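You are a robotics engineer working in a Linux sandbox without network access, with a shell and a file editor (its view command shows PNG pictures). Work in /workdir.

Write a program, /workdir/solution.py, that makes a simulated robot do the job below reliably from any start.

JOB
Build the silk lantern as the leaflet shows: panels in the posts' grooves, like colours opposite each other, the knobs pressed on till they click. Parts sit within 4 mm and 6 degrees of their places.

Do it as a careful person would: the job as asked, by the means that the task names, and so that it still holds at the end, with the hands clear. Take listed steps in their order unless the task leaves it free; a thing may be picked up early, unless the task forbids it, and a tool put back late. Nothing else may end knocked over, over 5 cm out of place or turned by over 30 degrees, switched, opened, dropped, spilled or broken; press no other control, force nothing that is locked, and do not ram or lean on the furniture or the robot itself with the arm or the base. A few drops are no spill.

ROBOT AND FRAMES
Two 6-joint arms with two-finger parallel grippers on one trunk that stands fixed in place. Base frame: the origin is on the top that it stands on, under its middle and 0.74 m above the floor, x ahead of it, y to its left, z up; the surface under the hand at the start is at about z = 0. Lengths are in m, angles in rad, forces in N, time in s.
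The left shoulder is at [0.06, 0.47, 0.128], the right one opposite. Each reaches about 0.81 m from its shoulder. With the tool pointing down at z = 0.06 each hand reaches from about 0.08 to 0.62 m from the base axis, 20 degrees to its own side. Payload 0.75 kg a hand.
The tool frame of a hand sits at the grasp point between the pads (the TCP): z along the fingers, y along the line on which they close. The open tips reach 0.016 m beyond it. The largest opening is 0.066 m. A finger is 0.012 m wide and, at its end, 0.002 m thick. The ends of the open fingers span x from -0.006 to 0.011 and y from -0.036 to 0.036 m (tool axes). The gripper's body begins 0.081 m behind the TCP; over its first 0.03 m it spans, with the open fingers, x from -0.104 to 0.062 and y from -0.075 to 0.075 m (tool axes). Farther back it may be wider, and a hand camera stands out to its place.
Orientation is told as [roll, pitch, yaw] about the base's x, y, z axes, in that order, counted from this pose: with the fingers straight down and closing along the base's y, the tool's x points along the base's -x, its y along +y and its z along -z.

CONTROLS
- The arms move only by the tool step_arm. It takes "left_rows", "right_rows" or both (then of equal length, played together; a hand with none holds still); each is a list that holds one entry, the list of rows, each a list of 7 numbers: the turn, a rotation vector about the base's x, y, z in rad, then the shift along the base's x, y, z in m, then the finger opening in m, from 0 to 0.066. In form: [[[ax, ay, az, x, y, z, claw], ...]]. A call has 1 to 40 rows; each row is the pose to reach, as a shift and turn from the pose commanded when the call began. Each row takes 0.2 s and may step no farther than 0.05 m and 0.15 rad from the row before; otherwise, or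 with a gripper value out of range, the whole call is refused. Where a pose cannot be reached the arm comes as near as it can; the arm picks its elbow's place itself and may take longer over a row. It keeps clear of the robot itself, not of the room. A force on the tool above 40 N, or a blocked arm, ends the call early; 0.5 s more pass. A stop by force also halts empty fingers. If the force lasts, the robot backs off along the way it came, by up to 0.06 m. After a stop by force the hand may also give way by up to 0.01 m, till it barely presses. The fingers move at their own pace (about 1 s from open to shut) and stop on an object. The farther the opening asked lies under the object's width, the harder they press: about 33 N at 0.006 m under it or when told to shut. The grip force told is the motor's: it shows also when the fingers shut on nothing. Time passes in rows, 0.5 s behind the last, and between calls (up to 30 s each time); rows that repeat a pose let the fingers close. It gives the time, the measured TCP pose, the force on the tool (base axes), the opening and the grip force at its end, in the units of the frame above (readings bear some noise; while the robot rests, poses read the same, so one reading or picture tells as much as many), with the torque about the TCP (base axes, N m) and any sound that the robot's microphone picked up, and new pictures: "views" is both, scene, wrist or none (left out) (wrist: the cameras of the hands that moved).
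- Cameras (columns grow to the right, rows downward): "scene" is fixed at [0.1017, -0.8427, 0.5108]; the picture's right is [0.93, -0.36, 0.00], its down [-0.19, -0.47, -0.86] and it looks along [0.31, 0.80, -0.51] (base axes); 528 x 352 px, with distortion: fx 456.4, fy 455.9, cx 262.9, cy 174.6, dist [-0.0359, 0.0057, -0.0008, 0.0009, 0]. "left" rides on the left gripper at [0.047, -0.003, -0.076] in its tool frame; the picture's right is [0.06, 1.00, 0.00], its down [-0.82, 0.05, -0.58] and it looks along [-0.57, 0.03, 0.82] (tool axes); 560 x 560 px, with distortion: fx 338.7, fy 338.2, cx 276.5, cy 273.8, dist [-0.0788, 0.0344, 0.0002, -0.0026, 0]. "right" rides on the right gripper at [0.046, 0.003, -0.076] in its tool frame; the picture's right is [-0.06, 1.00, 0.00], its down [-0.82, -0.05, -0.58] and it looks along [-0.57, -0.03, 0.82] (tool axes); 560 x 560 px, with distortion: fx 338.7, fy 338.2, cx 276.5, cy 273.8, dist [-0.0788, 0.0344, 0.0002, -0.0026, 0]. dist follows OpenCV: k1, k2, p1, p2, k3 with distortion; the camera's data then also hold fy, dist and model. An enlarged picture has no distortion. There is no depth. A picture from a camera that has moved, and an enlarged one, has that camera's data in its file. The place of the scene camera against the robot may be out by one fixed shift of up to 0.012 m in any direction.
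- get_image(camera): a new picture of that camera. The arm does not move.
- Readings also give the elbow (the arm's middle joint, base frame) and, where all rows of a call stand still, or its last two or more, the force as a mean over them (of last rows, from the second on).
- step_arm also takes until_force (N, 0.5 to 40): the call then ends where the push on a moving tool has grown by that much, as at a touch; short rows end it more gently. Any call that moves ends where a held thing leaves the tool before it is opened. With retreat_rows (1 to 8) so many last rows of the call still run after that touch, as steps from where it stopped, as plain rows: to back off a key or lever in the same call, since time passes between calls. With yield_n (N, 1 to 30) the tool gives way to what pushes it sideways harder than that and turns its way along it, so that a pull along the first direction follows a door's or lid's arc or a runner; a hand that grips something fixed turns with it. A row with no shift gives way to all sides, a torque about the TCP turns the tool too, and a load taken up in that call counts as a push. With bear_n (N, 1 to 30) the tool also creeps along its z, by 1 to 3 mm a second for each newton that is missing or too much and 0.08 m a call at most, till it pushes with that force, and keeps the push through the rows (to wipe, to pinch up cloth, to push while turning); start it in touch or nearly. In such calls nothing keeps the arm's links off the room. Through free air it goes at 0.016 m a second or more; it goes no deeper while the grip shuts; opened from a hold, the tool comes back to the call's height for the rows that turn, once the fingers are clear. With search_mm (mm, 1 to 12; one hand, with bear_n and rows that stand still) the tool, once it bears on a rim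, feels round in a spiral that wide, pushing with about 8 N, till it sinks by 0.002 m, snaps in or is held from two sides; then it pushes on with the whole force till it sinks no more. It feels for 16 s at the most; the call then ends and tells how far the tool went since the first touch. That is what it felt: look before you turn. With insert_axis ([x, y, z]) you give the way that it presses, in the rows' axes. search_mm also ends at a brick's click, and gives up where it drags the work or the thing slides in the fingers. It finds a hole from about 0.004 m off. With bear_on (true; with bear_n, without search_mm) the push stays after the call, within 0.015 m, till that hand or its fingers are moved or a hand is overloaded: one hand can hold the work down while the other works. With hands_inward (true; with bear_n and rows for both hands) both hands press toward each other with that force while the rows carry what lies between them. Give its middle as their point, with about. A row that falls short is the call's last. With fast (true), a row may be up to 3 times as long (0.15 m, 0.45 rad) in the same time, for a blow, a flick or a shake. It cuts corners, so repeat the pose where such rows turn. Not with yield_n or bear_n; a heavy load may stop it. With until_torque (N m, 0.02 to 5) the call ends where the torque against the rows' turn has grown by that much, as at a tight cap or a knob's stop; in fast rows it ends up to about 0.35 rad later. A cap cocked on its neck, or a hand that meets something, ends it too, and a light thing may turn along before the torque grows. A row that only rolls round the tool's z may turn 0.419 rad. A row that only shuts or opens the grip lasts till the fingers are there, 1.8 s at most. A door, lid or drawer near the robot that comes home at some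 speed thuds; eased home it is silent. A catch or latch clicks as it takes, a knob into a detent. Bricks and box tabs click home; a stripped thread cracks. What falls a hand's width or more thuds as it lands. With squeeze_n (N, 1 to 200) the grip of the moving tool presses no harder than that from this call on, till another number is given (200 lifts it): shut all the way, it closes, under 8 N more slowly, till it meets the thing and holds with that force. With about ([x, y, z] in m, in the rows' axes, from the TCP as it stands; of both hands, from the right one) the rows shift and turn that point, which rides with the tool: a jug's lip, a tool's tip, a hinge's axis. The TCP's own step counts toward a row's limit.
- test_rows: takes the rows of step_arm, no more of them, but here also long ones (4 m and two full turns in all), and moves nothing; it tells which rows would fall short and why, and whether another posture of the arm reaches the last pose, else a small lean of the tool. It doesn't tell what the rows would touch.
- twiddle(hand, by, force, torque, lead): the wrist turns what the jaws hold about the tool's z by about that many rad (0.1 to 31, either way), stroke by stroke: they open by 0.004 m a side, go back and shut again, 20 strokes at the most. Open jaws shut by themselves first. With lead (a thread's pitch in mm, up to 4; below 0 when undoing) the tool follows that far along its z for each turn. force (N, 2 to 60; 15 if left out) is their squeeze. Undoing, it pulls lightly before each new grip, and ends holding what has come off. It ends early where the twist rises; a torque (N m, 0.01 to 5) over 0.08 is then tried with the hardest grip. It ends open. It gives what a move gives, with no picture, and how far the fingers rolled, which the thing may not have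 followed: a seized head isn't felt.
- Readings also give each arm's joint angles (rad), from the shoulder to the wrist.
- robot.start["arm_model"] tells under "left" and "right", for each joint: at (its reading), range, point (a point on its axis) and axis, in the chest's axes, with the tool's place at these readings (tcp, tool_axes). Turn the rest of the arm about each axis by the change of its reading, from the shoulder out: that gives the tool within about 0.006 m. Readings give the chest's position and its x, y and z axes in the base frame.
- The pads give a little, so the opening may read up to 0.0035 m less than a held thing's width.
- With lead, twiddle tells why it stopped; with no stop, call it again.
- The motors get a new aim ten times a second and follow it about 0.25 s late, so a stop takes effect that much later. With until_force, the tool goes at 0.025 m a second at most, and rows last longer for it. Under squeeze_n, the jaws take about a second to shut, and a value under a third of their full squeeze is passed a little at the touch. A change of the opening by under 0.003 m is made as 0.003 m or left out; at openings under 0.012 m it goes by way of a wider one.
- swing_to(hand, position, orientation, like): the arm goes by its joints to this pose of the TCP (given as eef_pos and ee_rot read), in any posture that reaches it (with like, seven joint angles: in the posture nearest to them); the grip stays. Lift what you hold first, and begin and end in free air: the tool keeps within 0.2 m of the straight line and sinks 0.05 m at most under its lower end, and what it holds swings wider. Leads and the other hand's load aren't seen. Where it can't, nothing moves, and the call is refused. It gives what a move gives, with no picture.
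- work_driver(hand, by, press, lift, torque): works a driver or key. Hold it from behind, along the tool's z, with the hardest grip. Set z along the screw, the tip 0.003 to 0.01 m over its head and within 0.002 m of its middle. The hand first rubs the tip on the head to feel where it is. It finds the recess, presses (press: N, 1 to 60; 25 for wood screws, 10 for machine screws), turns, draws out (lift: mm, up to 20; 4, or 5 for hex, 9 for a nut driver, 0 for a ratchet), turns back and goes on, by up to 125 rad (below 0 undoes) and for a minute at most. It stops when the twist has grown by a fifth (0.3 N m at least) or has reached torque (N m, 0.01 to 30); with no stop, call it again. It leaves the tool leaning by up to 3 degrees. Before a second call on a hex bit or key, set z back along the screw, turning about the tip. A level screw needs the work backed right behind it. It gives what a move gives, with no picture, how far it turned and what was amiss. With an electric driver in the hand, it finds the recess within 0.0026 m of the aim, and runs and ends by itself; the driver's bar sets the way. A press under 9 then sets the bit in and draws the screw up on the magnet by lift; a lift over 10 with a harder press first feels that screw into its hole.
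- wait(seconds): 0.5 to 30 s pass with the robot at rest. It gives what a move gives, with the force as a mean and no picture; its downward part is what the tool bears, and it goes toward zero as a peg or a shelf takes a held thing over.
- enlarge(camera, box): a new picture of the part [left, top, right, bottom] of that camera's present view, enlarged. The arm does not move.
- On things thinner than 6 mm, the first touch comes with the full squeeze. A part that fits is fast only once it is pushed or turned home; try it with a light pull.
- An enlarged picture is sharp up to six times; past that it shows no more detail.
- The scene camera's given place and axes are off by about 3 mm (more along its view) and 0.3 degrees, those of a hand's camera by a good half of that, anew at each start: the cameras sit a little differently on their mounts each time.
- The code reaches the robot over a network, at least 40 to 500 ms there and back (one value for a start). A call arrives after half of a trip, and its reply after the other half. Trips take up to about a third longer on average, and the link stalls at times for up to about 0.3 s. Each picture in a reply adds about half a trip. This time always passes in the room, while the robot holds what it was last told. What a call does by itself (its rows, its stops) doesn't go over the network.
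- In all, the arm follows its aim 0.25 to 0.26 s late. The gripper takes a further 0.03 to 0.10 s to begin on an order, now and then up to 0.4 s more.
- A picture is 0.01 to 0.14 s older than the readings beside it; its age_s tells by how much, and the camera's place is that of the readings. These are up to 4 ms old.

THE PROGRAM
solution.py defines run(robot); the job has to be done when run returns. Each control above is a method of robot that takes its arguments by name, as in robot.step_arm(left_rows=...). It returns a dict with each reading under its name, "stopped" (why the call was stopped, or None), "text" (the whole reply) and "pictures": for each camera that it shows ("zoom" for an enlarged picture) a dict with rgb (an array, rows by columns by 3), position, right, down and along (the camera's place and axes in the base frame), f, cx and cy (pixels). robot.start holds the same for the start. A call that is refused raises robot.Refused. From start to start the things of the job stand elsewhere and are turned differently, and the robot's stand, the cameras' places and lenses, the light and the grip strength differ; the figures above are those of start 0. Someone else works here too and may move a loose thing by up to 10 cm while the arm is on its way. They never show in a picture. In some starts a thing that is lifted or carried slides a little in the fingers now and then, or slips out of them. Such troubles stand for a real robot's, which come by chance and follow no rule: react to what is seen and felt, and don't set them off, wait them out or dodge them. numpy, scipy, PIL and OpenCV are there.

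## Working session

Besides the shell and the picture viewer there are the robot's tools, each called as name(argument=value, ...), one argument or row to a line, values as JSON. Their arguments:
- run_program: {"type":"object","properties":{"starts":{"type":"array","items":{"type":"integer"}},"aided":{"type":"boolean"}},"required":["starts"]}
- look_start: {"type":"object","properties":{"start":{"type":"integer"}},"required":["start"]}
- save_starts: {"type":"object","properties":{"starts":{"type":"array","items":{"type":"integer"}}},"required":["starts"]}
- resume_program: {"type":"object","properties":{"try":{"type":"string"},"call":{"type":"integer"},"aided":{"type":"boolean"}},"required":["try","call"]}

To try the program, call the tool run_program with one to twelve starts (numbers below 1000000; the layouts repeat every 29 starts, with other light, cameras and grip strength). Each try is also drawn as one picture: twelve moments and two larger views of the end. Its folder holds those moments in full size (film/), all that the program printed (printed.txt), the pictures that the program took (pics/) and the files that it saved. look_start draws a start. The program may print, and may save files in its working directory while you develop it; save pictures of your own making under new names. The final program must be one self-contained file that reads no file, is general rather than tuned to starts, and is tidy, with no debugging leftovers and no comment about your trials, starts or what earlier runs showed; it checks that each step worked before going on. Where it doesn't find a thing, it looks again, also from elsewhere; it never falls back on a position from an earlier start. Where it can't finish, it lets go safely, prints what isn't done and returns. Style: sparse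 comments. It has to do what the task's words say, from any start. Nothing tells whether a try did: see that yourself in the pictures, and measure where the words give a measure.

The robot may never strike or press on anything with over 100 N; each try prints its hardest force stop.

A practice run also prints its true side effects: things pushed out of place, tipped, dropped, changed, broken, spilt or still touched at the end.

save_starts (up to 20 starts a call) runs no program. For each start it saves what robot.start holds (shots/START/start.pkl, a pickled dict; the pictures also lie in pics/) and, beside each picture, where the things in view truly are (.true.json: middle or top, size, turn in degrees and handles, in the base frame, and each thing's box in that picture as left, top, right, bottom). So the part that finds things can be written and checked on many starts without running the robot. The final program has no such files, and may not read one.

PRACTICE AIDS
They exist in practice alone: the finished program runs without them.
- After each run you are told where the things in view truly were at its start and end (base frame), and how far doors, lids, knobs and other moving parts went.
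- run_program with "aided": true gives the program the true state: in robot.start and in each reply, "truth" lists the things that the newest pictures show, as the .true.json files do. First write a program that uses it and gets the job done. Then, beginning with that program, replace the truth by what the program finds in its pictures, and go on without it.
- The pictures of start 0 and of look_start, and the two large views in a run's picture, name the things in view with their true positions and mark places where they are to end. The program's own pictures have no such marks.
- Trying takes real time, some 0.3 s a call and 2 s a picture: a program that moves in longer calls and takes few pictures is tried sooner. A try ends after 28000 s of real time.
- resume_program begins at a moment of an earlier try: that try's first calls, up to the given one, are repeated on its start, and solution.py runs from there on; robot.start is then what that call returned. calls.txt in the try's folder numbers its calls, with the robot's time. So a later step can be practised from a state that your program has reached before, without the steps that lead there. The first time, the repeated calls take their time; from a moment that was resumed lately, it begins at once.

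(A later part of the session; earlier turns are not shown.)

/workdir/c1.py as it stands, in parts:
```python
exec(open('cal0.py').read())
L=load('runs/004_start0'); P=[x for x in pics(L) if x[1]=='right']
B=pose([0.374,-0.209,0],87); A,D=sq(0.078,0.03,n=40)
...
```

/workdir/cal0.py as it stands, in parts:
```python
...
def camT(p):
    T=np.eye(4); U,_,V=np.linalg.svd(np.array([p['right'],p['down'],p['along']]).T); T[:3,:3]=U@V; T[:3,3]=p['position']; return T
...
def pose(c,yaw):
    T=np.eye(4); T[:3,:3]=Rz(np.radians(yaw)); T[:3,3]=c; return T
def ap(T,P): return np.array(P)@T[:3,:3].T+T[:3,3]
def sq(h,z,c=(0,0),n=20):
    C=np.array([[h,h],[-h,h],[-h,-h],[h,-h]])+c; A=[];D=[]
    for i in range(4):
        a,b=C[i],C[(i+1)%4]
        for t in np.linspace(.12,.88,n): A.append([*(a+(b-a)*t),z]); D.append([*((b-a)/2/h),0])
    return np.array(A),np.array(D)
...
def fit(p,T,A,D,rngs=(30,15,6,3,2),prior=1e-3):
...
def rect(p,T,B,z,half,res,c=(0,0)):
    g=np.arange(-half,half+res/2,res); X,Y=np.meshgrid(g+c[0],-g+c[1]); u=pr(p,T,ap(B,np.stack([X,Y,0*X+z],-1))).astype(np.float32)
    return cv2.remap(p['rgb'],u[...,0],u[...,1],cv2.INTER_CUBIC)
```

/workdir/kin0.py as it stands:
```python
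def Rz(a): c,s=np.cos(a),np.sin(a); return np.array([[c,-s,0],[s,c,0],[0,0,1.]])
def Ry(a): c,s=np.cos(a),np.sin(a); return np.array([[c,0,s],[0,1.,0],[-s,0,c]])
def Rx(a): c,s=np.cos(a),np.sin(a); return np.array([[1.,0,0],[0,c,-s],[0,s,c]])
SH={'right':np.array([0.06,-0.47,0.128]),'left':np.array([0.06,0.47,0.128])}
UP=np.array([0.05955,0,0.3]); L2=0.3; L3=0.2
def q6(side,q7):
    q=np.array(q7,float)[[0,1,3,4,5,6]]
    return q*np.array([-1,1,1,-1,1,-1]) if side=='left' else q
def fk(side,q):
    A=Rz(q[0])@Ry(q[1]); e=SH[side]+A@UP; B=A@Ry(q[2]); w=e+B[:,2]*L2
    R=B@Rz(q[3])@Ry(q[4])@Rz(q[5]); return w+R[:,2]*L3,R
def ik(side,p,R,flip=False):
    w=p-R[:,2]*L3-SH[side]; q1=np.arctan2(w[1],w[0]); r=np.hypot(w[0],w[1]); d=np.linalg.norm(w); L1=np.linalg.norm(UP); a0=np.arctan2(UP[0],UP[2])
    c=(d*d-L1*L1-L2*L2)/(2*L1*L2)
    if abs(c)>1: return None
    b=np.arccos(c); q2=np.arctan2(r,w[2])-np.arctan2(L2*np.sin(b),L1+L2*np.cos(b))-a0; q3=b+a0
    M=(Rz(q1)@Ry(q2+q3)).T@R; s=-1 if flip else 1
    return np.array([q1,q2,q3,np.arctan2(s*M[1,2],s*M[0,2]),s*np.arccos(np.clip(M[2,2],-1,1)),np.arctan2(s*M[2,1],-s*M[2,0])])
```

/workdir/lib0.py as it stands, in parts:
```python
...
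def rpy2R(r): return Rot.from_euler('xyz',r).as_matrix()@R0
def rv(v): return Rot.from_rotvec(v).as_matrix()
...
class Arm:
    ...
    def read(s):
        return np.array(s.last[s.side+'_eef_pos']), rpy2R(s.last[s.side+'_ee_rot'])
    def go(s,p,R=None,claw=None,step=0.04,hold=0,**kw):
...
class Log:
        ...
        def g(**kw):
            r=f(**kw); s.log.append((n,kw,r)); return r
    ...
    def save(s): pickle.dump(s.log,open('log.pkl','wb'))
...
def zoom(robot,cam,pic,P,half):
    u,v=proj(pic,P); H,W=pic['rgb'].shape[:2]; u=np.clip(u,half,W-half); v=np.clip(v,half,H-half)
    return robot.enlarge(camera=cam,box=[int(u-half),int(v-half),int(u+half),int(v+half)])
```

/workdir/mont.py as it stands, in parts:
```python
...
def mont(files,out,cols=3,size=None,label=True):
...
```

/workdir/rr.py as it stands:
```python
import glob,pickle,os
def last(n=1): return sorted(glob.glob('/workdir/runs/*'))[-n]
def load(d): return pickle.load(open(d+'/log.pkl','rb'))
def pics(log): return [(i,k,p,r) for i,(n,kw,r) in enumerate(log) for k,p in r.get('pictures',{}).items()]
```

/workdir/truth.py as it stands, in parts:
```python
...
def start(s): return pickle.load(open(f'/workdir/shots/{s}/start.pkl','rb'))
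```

View /workdir/v/a.png

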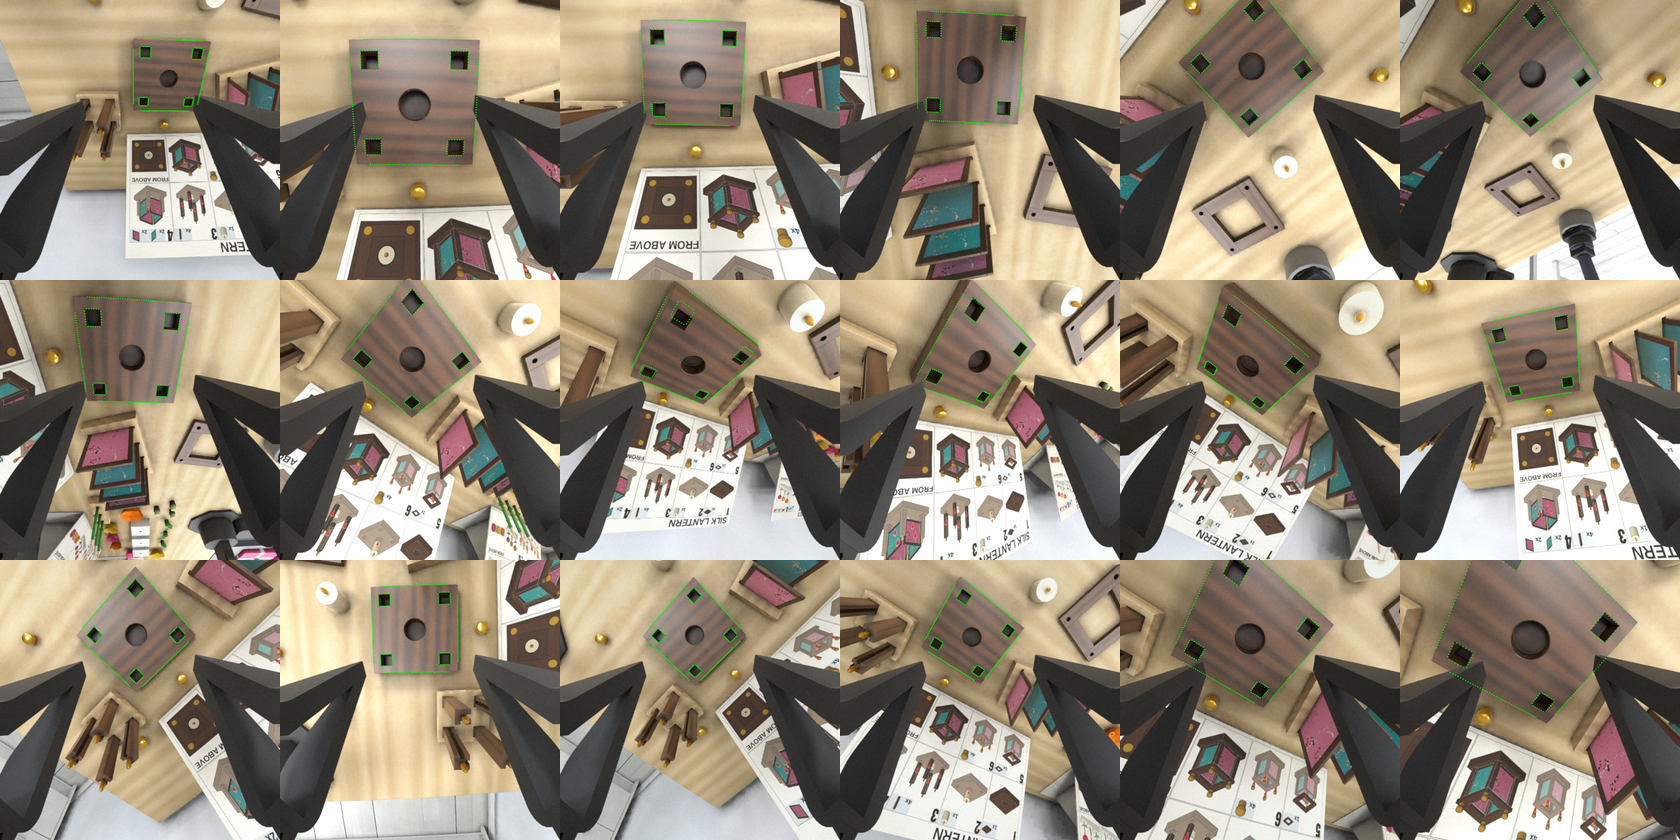

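```bash
cd /workdir; cat > c2.py <<'E'
exec(open('cal0.py').read())
L=load('runs/004_start0'); P={i:p for i,k,p,r in pics(L)}
def grid(im,half,res,step=0.005,c=(0,0)):
    im=im.copy(); n=im.shape[0]
    for v in np.arange(-0.2,0.2,step):
        x=int(round((v-c[0]+half)/res)); y=int(round((half-(v-c[1]))/res)); big=abs(round(v/step))%2==0
        if 0<=x<n: cv2.line(im,(x,0),(x,12 if big else 6),(0,255,0)); big and cv2.putText(im,'%d'%round(v*1e3),(x-8,24),0,.35,(0,255,0))
        if 0<=y<n: cv2.line(im,(0,y),(12 if big else 6,y),(0,255,0)); big and cv2.putText(im,'%d'%round(v*1e3),(14,y+4),0,.35,(0,255,0))
    return im
def prof(im,half,res,axis,at,wid=6):
    I=np.log(im.astype(float)+10).mean(2); I=I if axis==0 else I[::-1].T
    k=int(round(((half-at) if axis==0 else (half+at))/res)); v=gaussian_filter(I[k-wid:k+wid].mean(0),1); g=np.gradient(v)
    return [(round((j*res-half)*1e3,1),round(g[j],3)) for j in range(1,len(g)-1) if abs(g[j])>0.008 and abs(g[j])>=abs(g[j-1]) and abs(g[j])>abs(g[j+1])]
B=pose([0.374,-0.209,0],87); A,D=sq(0.078,0.03,n=60); A=ap(B,A); D=D@B[:3,:3].T
for i in (16,27):
    p=P[i]; T,m,n=fit(p,camT(p),A,D,prior=.1); print(m,n)
    im=rect(p,T,B,0.03,0.085,0.0001)
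    for ax in (0,1):
        for at in (-.054,0,.054): print(ax,at,[(float(a),float(b)) for a,b in prof(im,.085,.0001,ax,at,20) if abs(b)>.012])
F=pose([0.194,0.014,0],-13); A,D=sq(0.068,0.012,n=60); A=ap(F,A); D=D@F[:3,:3].T
p=P[23]; T,m,n=fit(p,camT(p),A,D,prior=.1); print(m,n)
im=rect(p,T,F,0.012,0.075,0.0001)
for ax in (0,1):
    for at in (-.054,0.02,.054): print(ax,at,[(float(a),float(b)) for a,b in prof(im,.075,.0001,ax,at,6) if abs(b)>.012])
ims=[]
def side(p,c,half,res,yaw=None):
    T=camT(p); d=T[:3,2].copy(); d[2]=0; d/=np.linalg.norm(d)
    if yaw is not None: d=Rz(np.radians(yaw))[:,1]
    M=np.eye(4); M[:3,0]=np.cross(d,[0,0,1]); M[:3,1]=[0,0,1]; M[:3,2]=-d; M[:3,3]=[c[0],c[1],0]
    return grid(rect(p,T,M,0,half,res,(0,c[2])),half,res,c=(0,c[2]))
ims.append(side(P[1],[0.219,-0.351,0.013],0.028,0.0001))
ims.append(side(P[2],[0.228,-0.137,0.033],0.056,0.0002))
ims.append(side(P[3],[0.424,-0.406,0.15],0.028,0.0001))
ims.append(side(P[4],[0.423,-0.063,0.065],0.07,0.00025,12))
mont(ims,'v/a.png',2)
E
python3 c2.py
```

```text
0.20624752232125354 93
0 -0.054 [(-84.7, 0.024), (-73.5, -0.063), (-66.4, -0.041), (-64.9, 0.013), (-53.8, -0.013), (-50.6, 0.09), (49.1, -0.082), (50.5, 0.013), (65.1, -0.015), (68.8, 0.016), (69.1, 0.016), (70.2, -0.022), (71.5, 0.08)]
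0 0 [(-68.1, 0.054), (-22.5, -0.023), (-21.8, -0.032), (-21.1, -0.044), (-20.7, -0.038), (-13.9, 0.013), (18.7, -0.049), (19.6, 0.016), (20.3, 0.037), (21.0, 0.049), (78.0, -0.061)]
0 0.054 [(-77.2, -0.013), (-63.4, -0.083), (-59.4, -0.02), (-59.1, -0.02), (-58.0, 0.016), (-57.4, 0.017), (-56.6, 0.028), (-42.9, 0.082), (43.1, -0.08), (58.0, -0.066), (59.5, 0.023), (61.2, 0.016), (62.3, -0.016), (63.3, 0.119), (76.6, 0.025)]
1 -0.054 [(-77.7, -0.056), (-76.2, 0.013), (-74.9, -0.013), (-70.2, 0.033), (-68.8, -0.016), (-55.3, -0.022), (-53.5, -0.038), (-52.1, 0.103), (-50.5, 0.019), (45.4, -0.033), (52.4, -0.015), (53.0, -0.02), (53.5, -0.019), (54.1, -0.018), (54.7, -0.029), (55.2, -0.041), (55.8, -0.049), (56.2, -0.044), (56.8, -0.033), (57.5, -0.04), (59.3, -0.042), (60.2, 0.119), (62.2, 0.019), (62.8, 0.014), (63.4, 0.013), (64.6, -0.026), (65.5, 0.136), (77.9, 0.026)]
1 0 [(-21.8, -0.06), (-20.1, 0.039), (11.2, -0.014), (11.7, -0.017), (12.4, -0.016), (13.0, -0.02), (13.7, -0.027), (14.3, -0.029), (15.0, -0.025), (15.6, -0.019), (18.4, -0.038), (19.4, 0.095), (21.4, 0.037), (22.0, 0.073), (77.3, -0.023), (78.0, 0.034)]
1 0.054 [(-77.7, -0.059), (-71.7, -0.013), (-70.2, 0.026), (-69.4, 0.023), (-55.4, -0.019), (-54.6, -0.018), (-52.0, 0.072), (-51.3, 0.068), (45.9, -0.048), (53.4, -0.014), (53.8, -0.017), (54.5, -0.021), (54.9, -0.024), (55.6, -0.033), (56.1, -0.039), (56.6, -0.035), (57.2, -0.035), (59.6, -0.08), (60.4, 0.095), (63.2, 0.013), (63.8, 0.024), (65.8, 0.113), (77.9, 0.049)]
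0.23942640311764787 175
0 -0.054 [(-76.9, 0.028), (-63.9, -0.052), (-63.2, -0.051), (-59.7, -0.015), (-58.3, 0.024), (-43.8, 0.045), (-43.2, 0.039), (43.9, -0.051), (60.0, -0.042), (63.3, 0.02), (64.1, 0.084), (78.0, 0.023)]
0 0 [(-20.3, -0.037), (-19.6, -0.056), (-18.9, -0.047), (-18.1, -0.017), (-16.4, 0.018), (-15.9, 0.021), (-12.7, 0.013), (-12.0, 0.013), (17.4, -0.015), (18.4, -0.067), (19.7, 0.067), (20.3, 0.069), (21.0, 0.033), (78.0, 0.013)]
0 0.054 [(-78.5, -0.013), (-77.4, 0.018), (-64.3, -0.072), (-63.7, -0.074), (-61.4, -0.015), (-60.6, -0.022), (-60.0, -0.021), (-58.6, -0.087), (-57.8, 0.014), (-57.1, 0.022), (-56.0, 0.021), (-49.1, -0.015), (-47.5, -0.014), (-46.8, 0.014), (-45.4, -0.064), (-44.8, 0.108), (-44.2, 0.17), (44.7, -0.156), (45.4, -0.047), (46.0, 0.037), (47.0, 0.013), (55.7, -0.021), (57.0, -0.013), (57.3, -0.014), (59.1, -0.022), (60.5, 0.055), (63.0, -0.015), (64.3, 0.103), (78.1, 0.024)]
1 -0.054 [(-84.1, -0.013), (-83.4, -0.016), (-82.5, -0.013), (-78.3, 0.028), (-64.6, -0.051), (-63.8, -0.045), (-62.8, -0.034), (-61.8, 0.045), (-51.1, -0.014), (-50.2, -0.017), (-49.3, -0.028), (-47.0, -0.014), (-46.0, -0.04), (-44.7, 0.113), (-43.2, 0.028), (43.3, -0.02), (49.1, -0.018), (49.8, -0.022), (50.5, -0.031), (51.2, -0.044), (51.9, -0.052), (52.6, -0.052), (55.6, -0.054), (56.8, 0.074), (62.7, -0.02), (63.8, 0.124), (64.4, 0.107), (77.9, 0.016)]
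1 0 [(-84.2, -0.013), (-83.4, -0.014), (-82.5, -0.014), (-81.7, -0.016), (-78.4, 0.036), (-20.9, -0.017), (6.9, -0.015), (7.6, -0.018), (8.4, -0.019), (9.1, -0.025), (9.8, -0.026), (10.6, -0.029), (12.8, -0.018), (13.5, -0.026), (14.3, -0.017), (15.4, 0.05), (18.6, 0.033), (19.4, 0.075), (20.1, 0.092), (76.9, -0.015), (77.8, 0.023)]
1 0.054 [(-82.4, -0.013), (-78.1, 0.029), (-64.2, -0.048), (-63.9, -0.048), (-62.5, 0.035), (-50.9, -0.014), (-50.1, -0.018), (-49.3, -0.029), (-48.5, -0.031), (-47.8, -0.022), (-45.9, -0.028), (-44.5, 0.119), (-43.9, 0.103), (43.5, -0.033), (50.1, -0.018), (50.7, -0.021), (51.5, -0.029), (52.1, -0.041), (52.8, -0.042), (53.4, -0.021), (55.4, -0.025), (56.6, 0.062), (60.4, 0.019), (61.2, 0.014), (63.5, 0.065), (64.0, 0.097), (64.6, 0.064), (77.9, 0.019)]
0.20266350679624925 180
0 -0.054 [(-67.9, -0.046), (-67.3, 0.02), (-58.5, -0.13), (-57.7, 0.031), (-56.2, -0.014), (-55.2, -0.104), (-54.3, 0.044), (-53.8, 0.045), (-53.3, 0.041), (-52.8, 0.039), (-52.4, 0.036), (-51.9, 0.029), (-50.4, 0.02), (-49.5, 0.077), (49.8, -0.09), (50.8, 0.017), (51.6, 0.028), (54.3, -0.024), (56.5, 0.014), (58.5, 0.06), (68.0, 0.032)]
0 0.02 [(-72.2, 0.015), (-71.0, -0.017), (-70.0, 0.111), (-67.8, -0.028), (-40.2, -0.051), (-38.1, -0.03), (-36.7, 0.021), (-36.0, 0.041), (-35.6, 0.045), (-35.1, 0.029), (37.2, -0.039), (40.2, 0.02), (56.5, -0.034), (65.8, -0.013), (68.9, -0.072), (70.0, 0.041), (71.3, 0.047), (72.5, 0.016)]
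0 0.054 [(-67.9, -0.016), (-58.5, -0.095), (-58.0, -0.089), (-57.4, -0.034), (-54.8, -0.016), (-52.0, 0.016), (-51.6, 0.014), (-50.8, 0.028), (-50.2, 0.096), (-49.8, 0.09), (50.0, -0.105), (50.4, -0.109), (51.0, -0.026), (52.0, 0.014), (52.8, -0.022), (54.4, 0.04), (55.9, 0.022), (57.9, 0.08), (58.3, 0.073), (68.2, 0.026)]
1 -0.054 [(-68.1, -0.046), (-67.5, 0.058), (-58.3, -0.083), (-56.9, -0.028), (-55.7, -0.105), (-54.4, 0.037), (-54.1, 0.031), (-53.4, 0.036), (-53.1, 0.043), (-52.6, 0.041), (-52.2, 0.04), (-50.9, 0.016), (-50.0, 0.04), (-49.5, 0.072), (-40.4, -0.063), (-39.5, 0.067), (39.6, -0.037), (40.7, 0.05), (49.8, -0.102), (50.9, 0.013), (51.7, -0.025), (52.5, -0.024), (54.6, 0.015), (55.0, 0.016), (57.2, -0.023), (57.8, 0.107), (58.3, 0.122), (68.0, 0.023)]
1 0.02 [(-67.9, -0.048), (-67.3, 0.017), (-40.5, -0.018), (-39.9, 0.024), (-37.5, 0.024), (-36.9, 0.016), (34.9, -0.013), (35.9, -0.067), (37.1, 0.017), (40.0, 0.054), (68.0, 0.036)]
1 0.054 [(-67.9, -0.025), (-58.5, -0.053), (-57.1, -0.031), (-55.5, -0.026), (-54.4, 0.017), (-54.0, 0.022), (-53.0, 0.017), (-49.5, 0.05), (-40.4, -0.03), (-39.6, 0.027), (-8.5, -0.025), (-6.9, -0.016), (16.2, 0.015), (40.0, -0.019), (40.7, 0.03), (50.2, -0.096), (51.4, 0.015), (52.2, -0.014), (53.2, -0.029), (54.0, 0.031), (55.7, 0.019), (57.8, 0.076), (58.4, 0.102), (67.8, 0.048)]
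```

View /workdir/v/a.png

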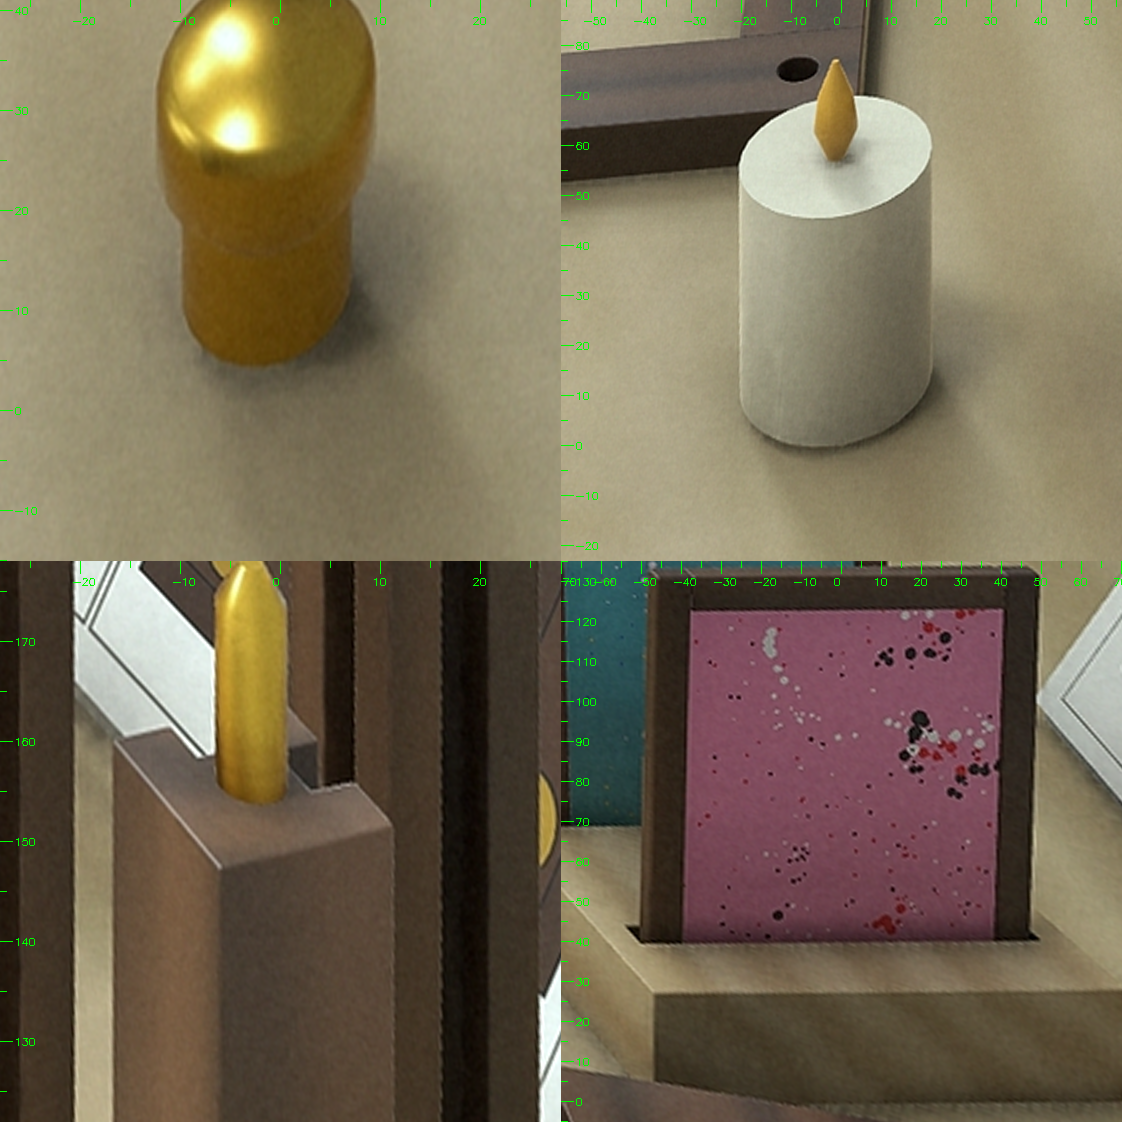

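```bash
cd /workdir; python3 -c "
exec(open('cal0.py').read())
L=load('runs/004_start0'); p=np.array(L[0][2]['right_eef_pos']); R=rpy2R(L[0][2]['right_ee_rot'])
for i,(n,kw,r) in enumerate(L[:28]):
    if n!='step_arm': continue
    rows=np.array(kw['right_rows'][0]); qs=[ik('right',p+w[3:6],rv(w[:3])@R) for w in rows]
    p=p+rows[-1,3:6]; R=rv(rows[-1,:3])@R
    print(i,len(rows),r['clock'],[k for k,q in enumerate(qs) if q is None],'max q5 %.2f min q3 %.2f'%(max(q[4] for q in qs if q is not None),min(q[2] for q in qs if q is not None)),((r['right_eef_pos']-p)*1e3).round(1))
"
cat > e4.py <<'E'
def run(robot):
    robot=Log(robot); a=Arm(robot,'right'); sc=robot.start['pictures']['scene']; out=[]
    def rec(tag):
        p,R=a.read(); L=a.last
        out.append('%s t%.1f err %s F %s open %s grip %s %s'%(tag,L['clock'],((p-a.p)*1e3).round(1),L['right_ft_force'],L['right_opening'],L['right_grip_force'],[l for l in L['text'].split('\n') if not l.startswith(('left_','right_','chest','clock','right joints'))]))
    def reach(p,R=None,claw=None,n=1,**kw):
        a.go(p,R,claw)
        for k in range(n): a.go(a.p+(np.array(p)-a.read()[0]),**(kw if k==n-1 else {}))
    def pick(p,yaw,op,up):
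        p=np.array(p); R=rpy2R([0,0,yaw]); a.go([a.p[0],a.p[1],0.24]); a.go([p[0],p[1],0.2],R,op); reach(p+[0,0,0.045]); reach(p,views='wrist')
        a.go(a.p,claw=0.0,hold=1,squeeze_n=20); rec('grip'); keep=a.p.copy()
        a.go(a.p+[0,0,up],views='wrist',step=0.015); rec('lift'); return keep,R
    def back(keep,R,op):
        a.go(keep+[0,0,0.05],R); a.go(keep+[0,0,0.002],step=0.01,until_force=12); rec('down'); a.go(a.p,claw=op,hold=2); a.go(a.p+[0,0,0.06])
    k,R=pick([0.219,-0.351,0.022],0.5,0.05,0.08); zoom(robot,'right',a.last['pictures']['right'],a.read()[0],70)
    a.go([0.3,-0.4,0.26]); a.go([0.3,-0.55,0.3],rpy2R([-1.6,0,-0.3])); zoom(robot,'scene',sc,a.read()[0],30); a.go([0.3,-0.4,0.26],R); a.go([0.219,-0.351,0.2]); back(k,R,0.05)
    k,R=pick([0.424,-0.406,0.132],-0.05,0.045,0.18); zoom(robot,'right',a.last['pictures']['right'],a.read()[0]-[0,0,0.1],70)
    a.go([0.3,-0.45,0.31]); a.go([0.3,-0.5,0.25]); zoom(robot,'scene',sc,a.read()[0]-[0,0,0.12],30)
    a.go([0.35,-0.5,0.25],rpy2R([-1.3,0,-0.3])); p,Rr=a.read(); zoom(robot,'scene',sc,p+Rr[:,2]*0.12,30); a.go([0.3,-0.45,0.31],R); a.go([k[0],k[1],0.31]); back(k,R,0.045)
    k,R=pick([0.423,-0.063,0.118],0.21,0.03,0.04); a.go([0.36,-0.2,0.22],views='both'); zoom(robot,'right',a.last['pictures']['right'],a.read()[0]-[0,0,0.1],90)
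    a.go([0.28,-0.3,0.22]); a.go([0.28,-0.5,0.22],views='scene'); p=a.read()[0]; zoom(robot,'scene',sc,p-[0.04,0,0.11],30); zoom(robot,'scene',sc,p-[0,0,0.06],90)
    a.go([0.28,-0.5,0.22],rpy2R([0,0,1.0])); p,Rr=a.read(); zoom(robot,'scene',sc,p+Rr@[0.04,0,0.11],30)
    a.go([0.28,-0.3,0.22],R); a.go([0.36,-0.2,0.22]);a.go(k+[0,0,0.05]); back(k,R,0.03)
    a.go([0.3,-0.1,0.2]); k,R=pick([0.194-0.054*np.sin(0.227),0.014-0.054*np.cos(0.227),0.018],-0.227,0.055,0.1)
    a.go([0.25,-0.25,0.22]); a.go([0.3,-0.5,0.2],rpy2R([-1.4,0,-0.3]),views='both'); p,Rr=a.read(); zoom(robot,'scene',sc,p+Rr@[0.04,0,0.02],40)
    open('out.txt','w').write('\n'.join(out)); robot.save()
E
cat lib0.py kin0.py e4.py > solution.py
```

```text
6 8 3.6 [] max q5 1.97 min q3 1.22 [-3.8  0.3  0.8]
8 4 5.4 [] max q5 1.99 min q3 1.13 [-2.7 -1.2 -0.3]
10 2 6.9 [] max q5 2.15 min q3 0.95 [-1.5 -0.7 -1.1]
11 10 9.6 [] max q5 1.97 min q3 1.15 [-0.7  0.   0.4]
12 5 11.3 [] max q5 0.84 min q3 2.46 [-0.5 -0.1  4.2]
14 3 12.9 [] max q5 0.92 min q3 2.37 [-1.8 -1.8 -6.7]
15 10 15.6 [] max q5 2.12 min q3 0.88 [-1.7 -2.  -1.3]
16 5 17.3 [] max q5 2.01 min q3 1.02 [-1.3  0.1 -6.6]
17 7 19.4 [] max q5 1.68 min q3 1.34 [-3.1 -3.4 -6.1]
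19 4 21.3 [] max q5 1.07 min q3 1.82 [-3.8 -3.  -5.5]
21 3 22.9 [] max q5 1.39 min q3 1.60 [-2.  -2.4 -9.7]
22 7 25.1 [] max q5 2.04 min q3 0.59 [-2.7  0.6 -3.7]
23 4 26.6 [] max q5 1.87 min q3 0.81 [ -1.8   1.9 -16.7]
24 4 28.2 [3] max q5 2.16 min q3 0.41 [ -2.   -1.6 -26. ]
25 8 30.6 [] max q5 1.97 min q3 0.70 [  2.7  -2.  -28.4]
26 5 32.3 [] max q5 0.85 min q3 1.91 [ -2.9  -2.7 -18.6]
27 15 36.1 [] max q5 2.26 min q3 0.52 [ -3.1  -1.5 -24.7]
```

run_program(
  starts=[0],
)

```text
start 0: the program ran to its end; ended at 108 s after 73 calls; force stops 0; side effects: lantern frame is still touched; picture: runs/006_start0/film.png
truly, at the start (base frame, m): lantern base middle [0.374, -0.209, 0.015], turned 87.0 degrees; battery candle middle [0.228, -0.137, 0.033], turned 66.0 degrees; grooved post middle [0.427, -0.346, 0.088], turned -93.0 degrees; grooved post middle [0.424, -0.406, 0.088], turned -3.0 degrees; grooved post middle [0.483, -0.41, 0.088], turned -93.0 degrees; grooved post middle [0.487, -0.35, 0.088], turned 177.0 degrees; pink silk panel middle [0.394, 0.071, 0.065], turned 12.0 degrees; teal silk panel middle [0.403, 0.031, 0.065], turned 12.0 degrees; pink silk panel middle [0.423, -0.063, 0.065], turned 12.0 degrees; teal silk panel middle [0.412, -0.014, 0.065], turned 12.0 degrees; lantern frame middle [0.194, 0.014, 0.006], turned -13.0 degrees; brass knob middle [0.219, -0.351, 0.013], turned -90.0 degrees; brass knob middle [0.543, -0.378, 0.013], turned 51.0 degrees; brass knob middle [0.501, -0.212, 0.013], turned 52.0 degrees; brass knob middle [0.085, -0.22, 0.013], turned 33.0 degrees; poppy stem middle [0.5, 0.357, 0.075], turned -90.0 degrees
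truly, at the end (base frame, m): lantern base middle [0.374, -0.209, 0.015], turned 87.0 degrees; battery candle middle [0.228, -0.137, 0.033], turned 66.0 degrees; grooved post middle [0.427, -0.347, 0.088], turned -93.0 degrees; grooved post middle [0.424, -0.406, 0.088], turned -4.0 degrees; grooved post middle [0.484, -0.41, 0.088], turned -93.0 degrees; grooved post middle [0.487, -0.35, 0.088], turned 177.0 degrees; pink silk panel middle [0.394, 0.071, 0.065], turned 12.0 degrees; teal silk panel middle [0.403, 0.031, 0.065], turned 12.0 degrees; pink silk panel middle [0.422, -0.06, 0.065], turned 12.0 degrees; teal silk panel middle [0.413, -0.014, 0.065], turned 12.0 degrees; lantern frame middle [0.294, -0.53, 0.168], turned -17.0 degrees; brass knob middle [0.301, -0.306, 0.01], turned -138.0 degrees; brass knob middle [0.543, -0.378, 0.013], turned 51.0 degrees; brass knob middle [0.085, -0.22, 0.013], turned 33.0 degrees; poppy stem middle [0.5, 0.357, 0.075], turned -90.0 degrees; stepped block middle [0.365, 0.55, 0.027], turned -90.0 degrees
```

```bash
cd /workdir; cat $(ls -d runs/* | tail -1)/out.txt | sed 's/  */ /g'; python3 -c "
from rr import *; from mont import mont
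L=load(last()); P=pics(L)[3:]; print([(i,k) for i,k,p,r in P])
mont([p['rgb'] for i,k,p,r in P],'v/a.png',5,380)
"
```

```text
grip t9.3 err [-1.8 -2.1 4.3] F [0.5, 0.1, 0.6] open 0.0196 grip 18.1 []
lift t11.2 err [-4.9 -3.3 -2.4] F [1.1, -0.3, -2.8] open 0.0196 grip 18.3 []
down t25.6 err [0. 1. 4.7] F [-0.1, 0.2, 1.4] open 0.0006 grip 0.0 []
grip t38.1 err [-0.9 0.1 2.1] F [-1.1, 0.2, 1.5] open 0.0196 grip 18.9 []
lift t41.5 err [ 0.5 0.1 -1.3] F [-3.3, -0.3, -2.6] open 0.0194 grip 18.6 []
down t55.7 err [-2.6 -0.7 19.4] F [-1.8, -0.9, -1.1] open 0.0194 grip 18.6 ["stopped in row 5 (right hand): the force on the tool changed by as much as was asked; the commanded pose now lies on the row's line, as far along as the tool got"]
grip t68.4 err [ -1.8 -24.8 20.6] F [-3.5, -2.1, -0.7] open 0.0036 grip 19.0 []
lift t69.7 err [ -2.1 -25.3 18.5] F [-4.2, -3.8, -1.2] open 0.0036 grip 19.6 []
down t86.3 err [ -2.8 -22.3 18.5] F [1.3, 3.3, 8.7] open 0.0036 grip 19.5 []
grip t100.6 err [ -0.7 -28.6 26.4] F [-1.4, -3.1, 0.0] open 0.0276 grip 17.8 []
lift t102.7 err [ -1.2 -28.7 8.5] F [0.2, 0.7, -2.1] open 0.0274 grip 18.2 [][(6, 'right'), (8, 'right'), (9, 'zoom'), (12, 'zoom'), (24, 'right'), (26, 'right'), (27, 'zoom'), (30, 'zoom'), (32, 'zoom'), (44, 'right'), (46, 'right'), (47, 'scene'), (47, 'right'), (48, 'zoom'), (50, 'scene'), (51, 'zoom'), (52, 'zoom'), (54, 'zoom'), (68, 'right'), (70, 'right'), (72, 'scene'), (72, 'right'), (73, 'zoom')]
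```

View /workdir/v/a.png

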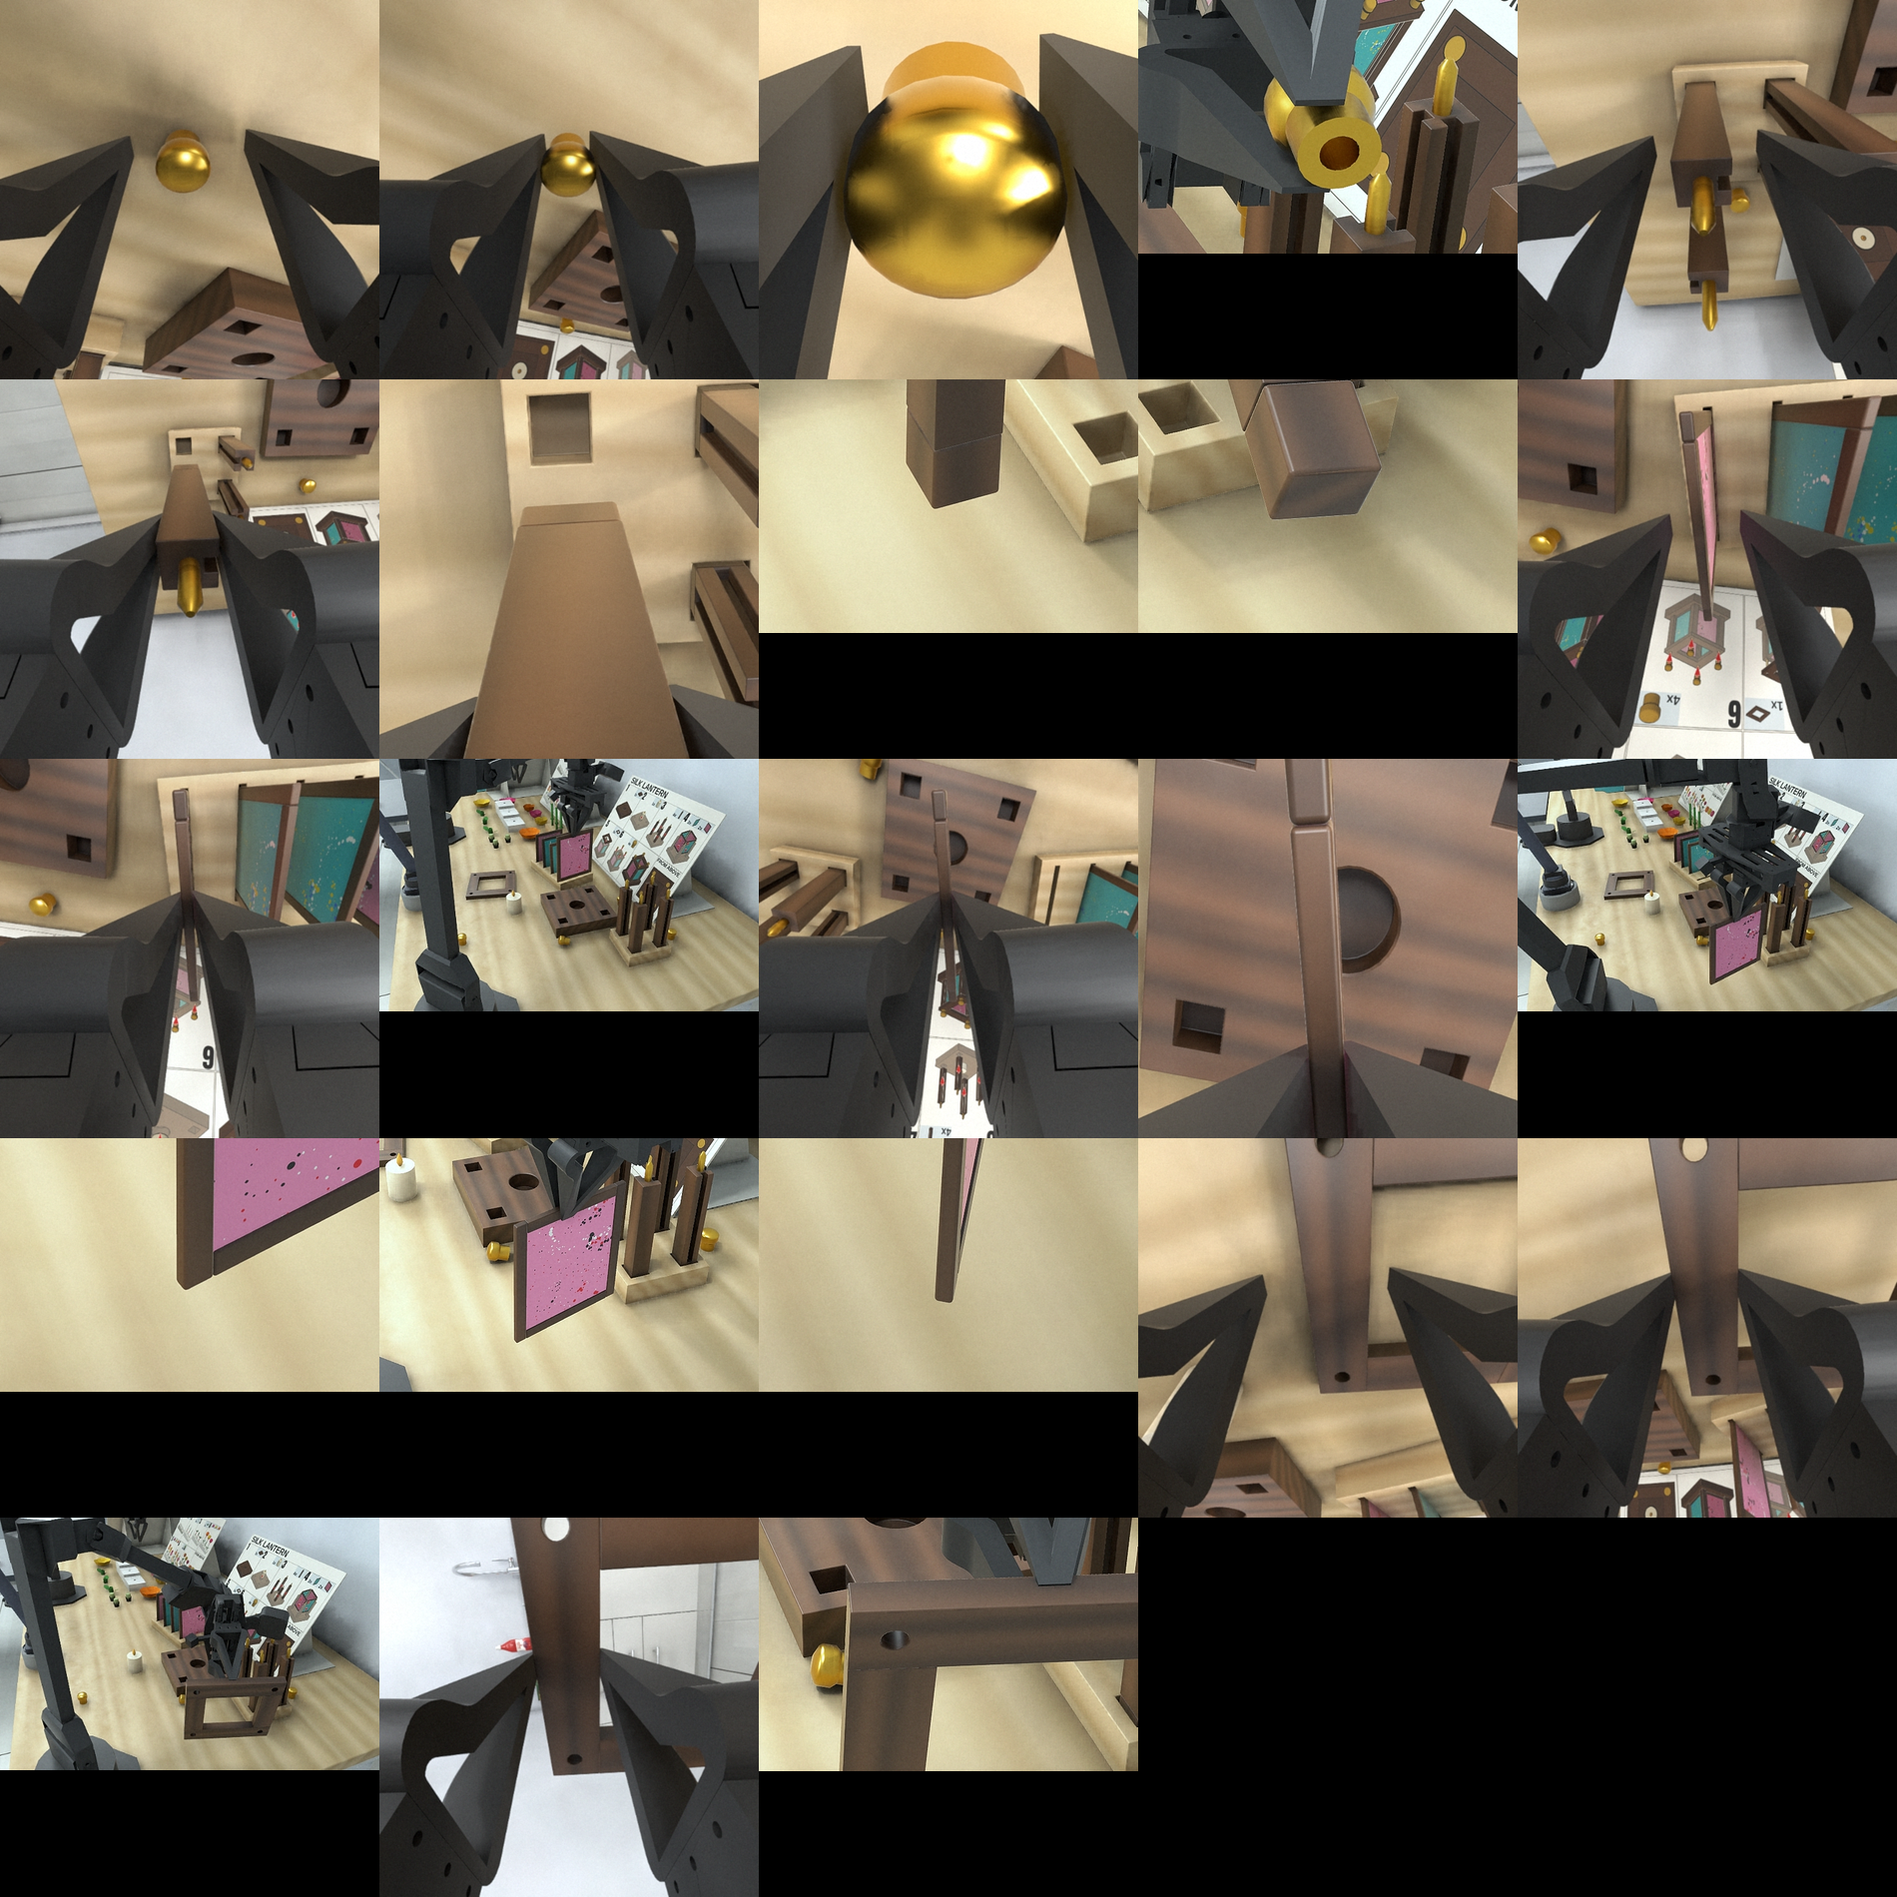

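```bash
cd /workdir; python3 -c "
from rr import *
L=load(last())
for i,(n,kw,r) in enumerate(L):
    t=[l for l in r['text'].split('\n') if not l.startswith(('left_','right_','chest','clock','right joints'))]
    if n=='step_arm' and (t or 7<i<16): print(i,r['clock'],r['right_eef_pos'],r['right_ee_rot'],r['right_opening'],r['right_ft_force'],t,r['stopped'], [k for k in r if not k.startswith(('left','right','chest','clock','text','pictures','stopped'))])
"
```

```text
8 11.2 [0.2148, -0.3538, 0.0926] [0.007, 0.012, 0.501] 0.0196 [1.1, -0.3, -2.8] [] None []
10 13.2 [0.2966, -0.4026, 0.2582] [0.009, 0.002, 0.499] 0.0196 [-1.6, 0.0, -2.7] [] None []
11 16.5 [0.3007, -0.5495, 0.3024] [-1.578, 0.014, -0.284] 0.0196 [0.9, -0.2, -0.2] [] None []
13 20.2 [0.2998, -0.3995, 0.2614] [0.007, 0.009, 0.496] 0.0006 [1.1, 1.8, 1.0] ['heard: thud', 'stopped in row 13 (right hand): the held thing left the tool; the commanded pose is now the measured one'] stopped in row 13 (right hand): the held thing left the tool; the commanded pose is now the measured one ['heard']
14 21.5 [0.2197, -0.3491, 0.2002] [0.007, 0.01, 0.496] 0.0006 [1.1, 1.9, 0.4] [] None []
15 23.0 [0.2186, -0.3478, 0.0708] [0.007, -0.002, 0.496] 0.0006 [0.3, 0.6, 1.3] [] None []
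36 55.7 [0.4217, -0.4064, 0.1496] [0.001, 0.005, -0.052] 0.0194 [-1.8, -0.9, -1.1] ["stopped in row 5 (right hand): the force on the tool changed by as much as was asked; the commanded pose now lies on the row's line, as far along as the tool got"] stopped in row 5 (right hand): the force on the tool changed by as much as was asked; the commanded pose now lies on the row's line, as far along as the tool got []
40 62.3 [0.4235, -0.0867, 0.2209] [0.0, 0.009, 0.188] 0.0304 [-1.6, -1.2, -0.9] ['right hand out of reach, approached as far as the arm can: row 9 (row 9: the arm is stretched; short by 0.025 m and 0.017 rad)'] None []
```

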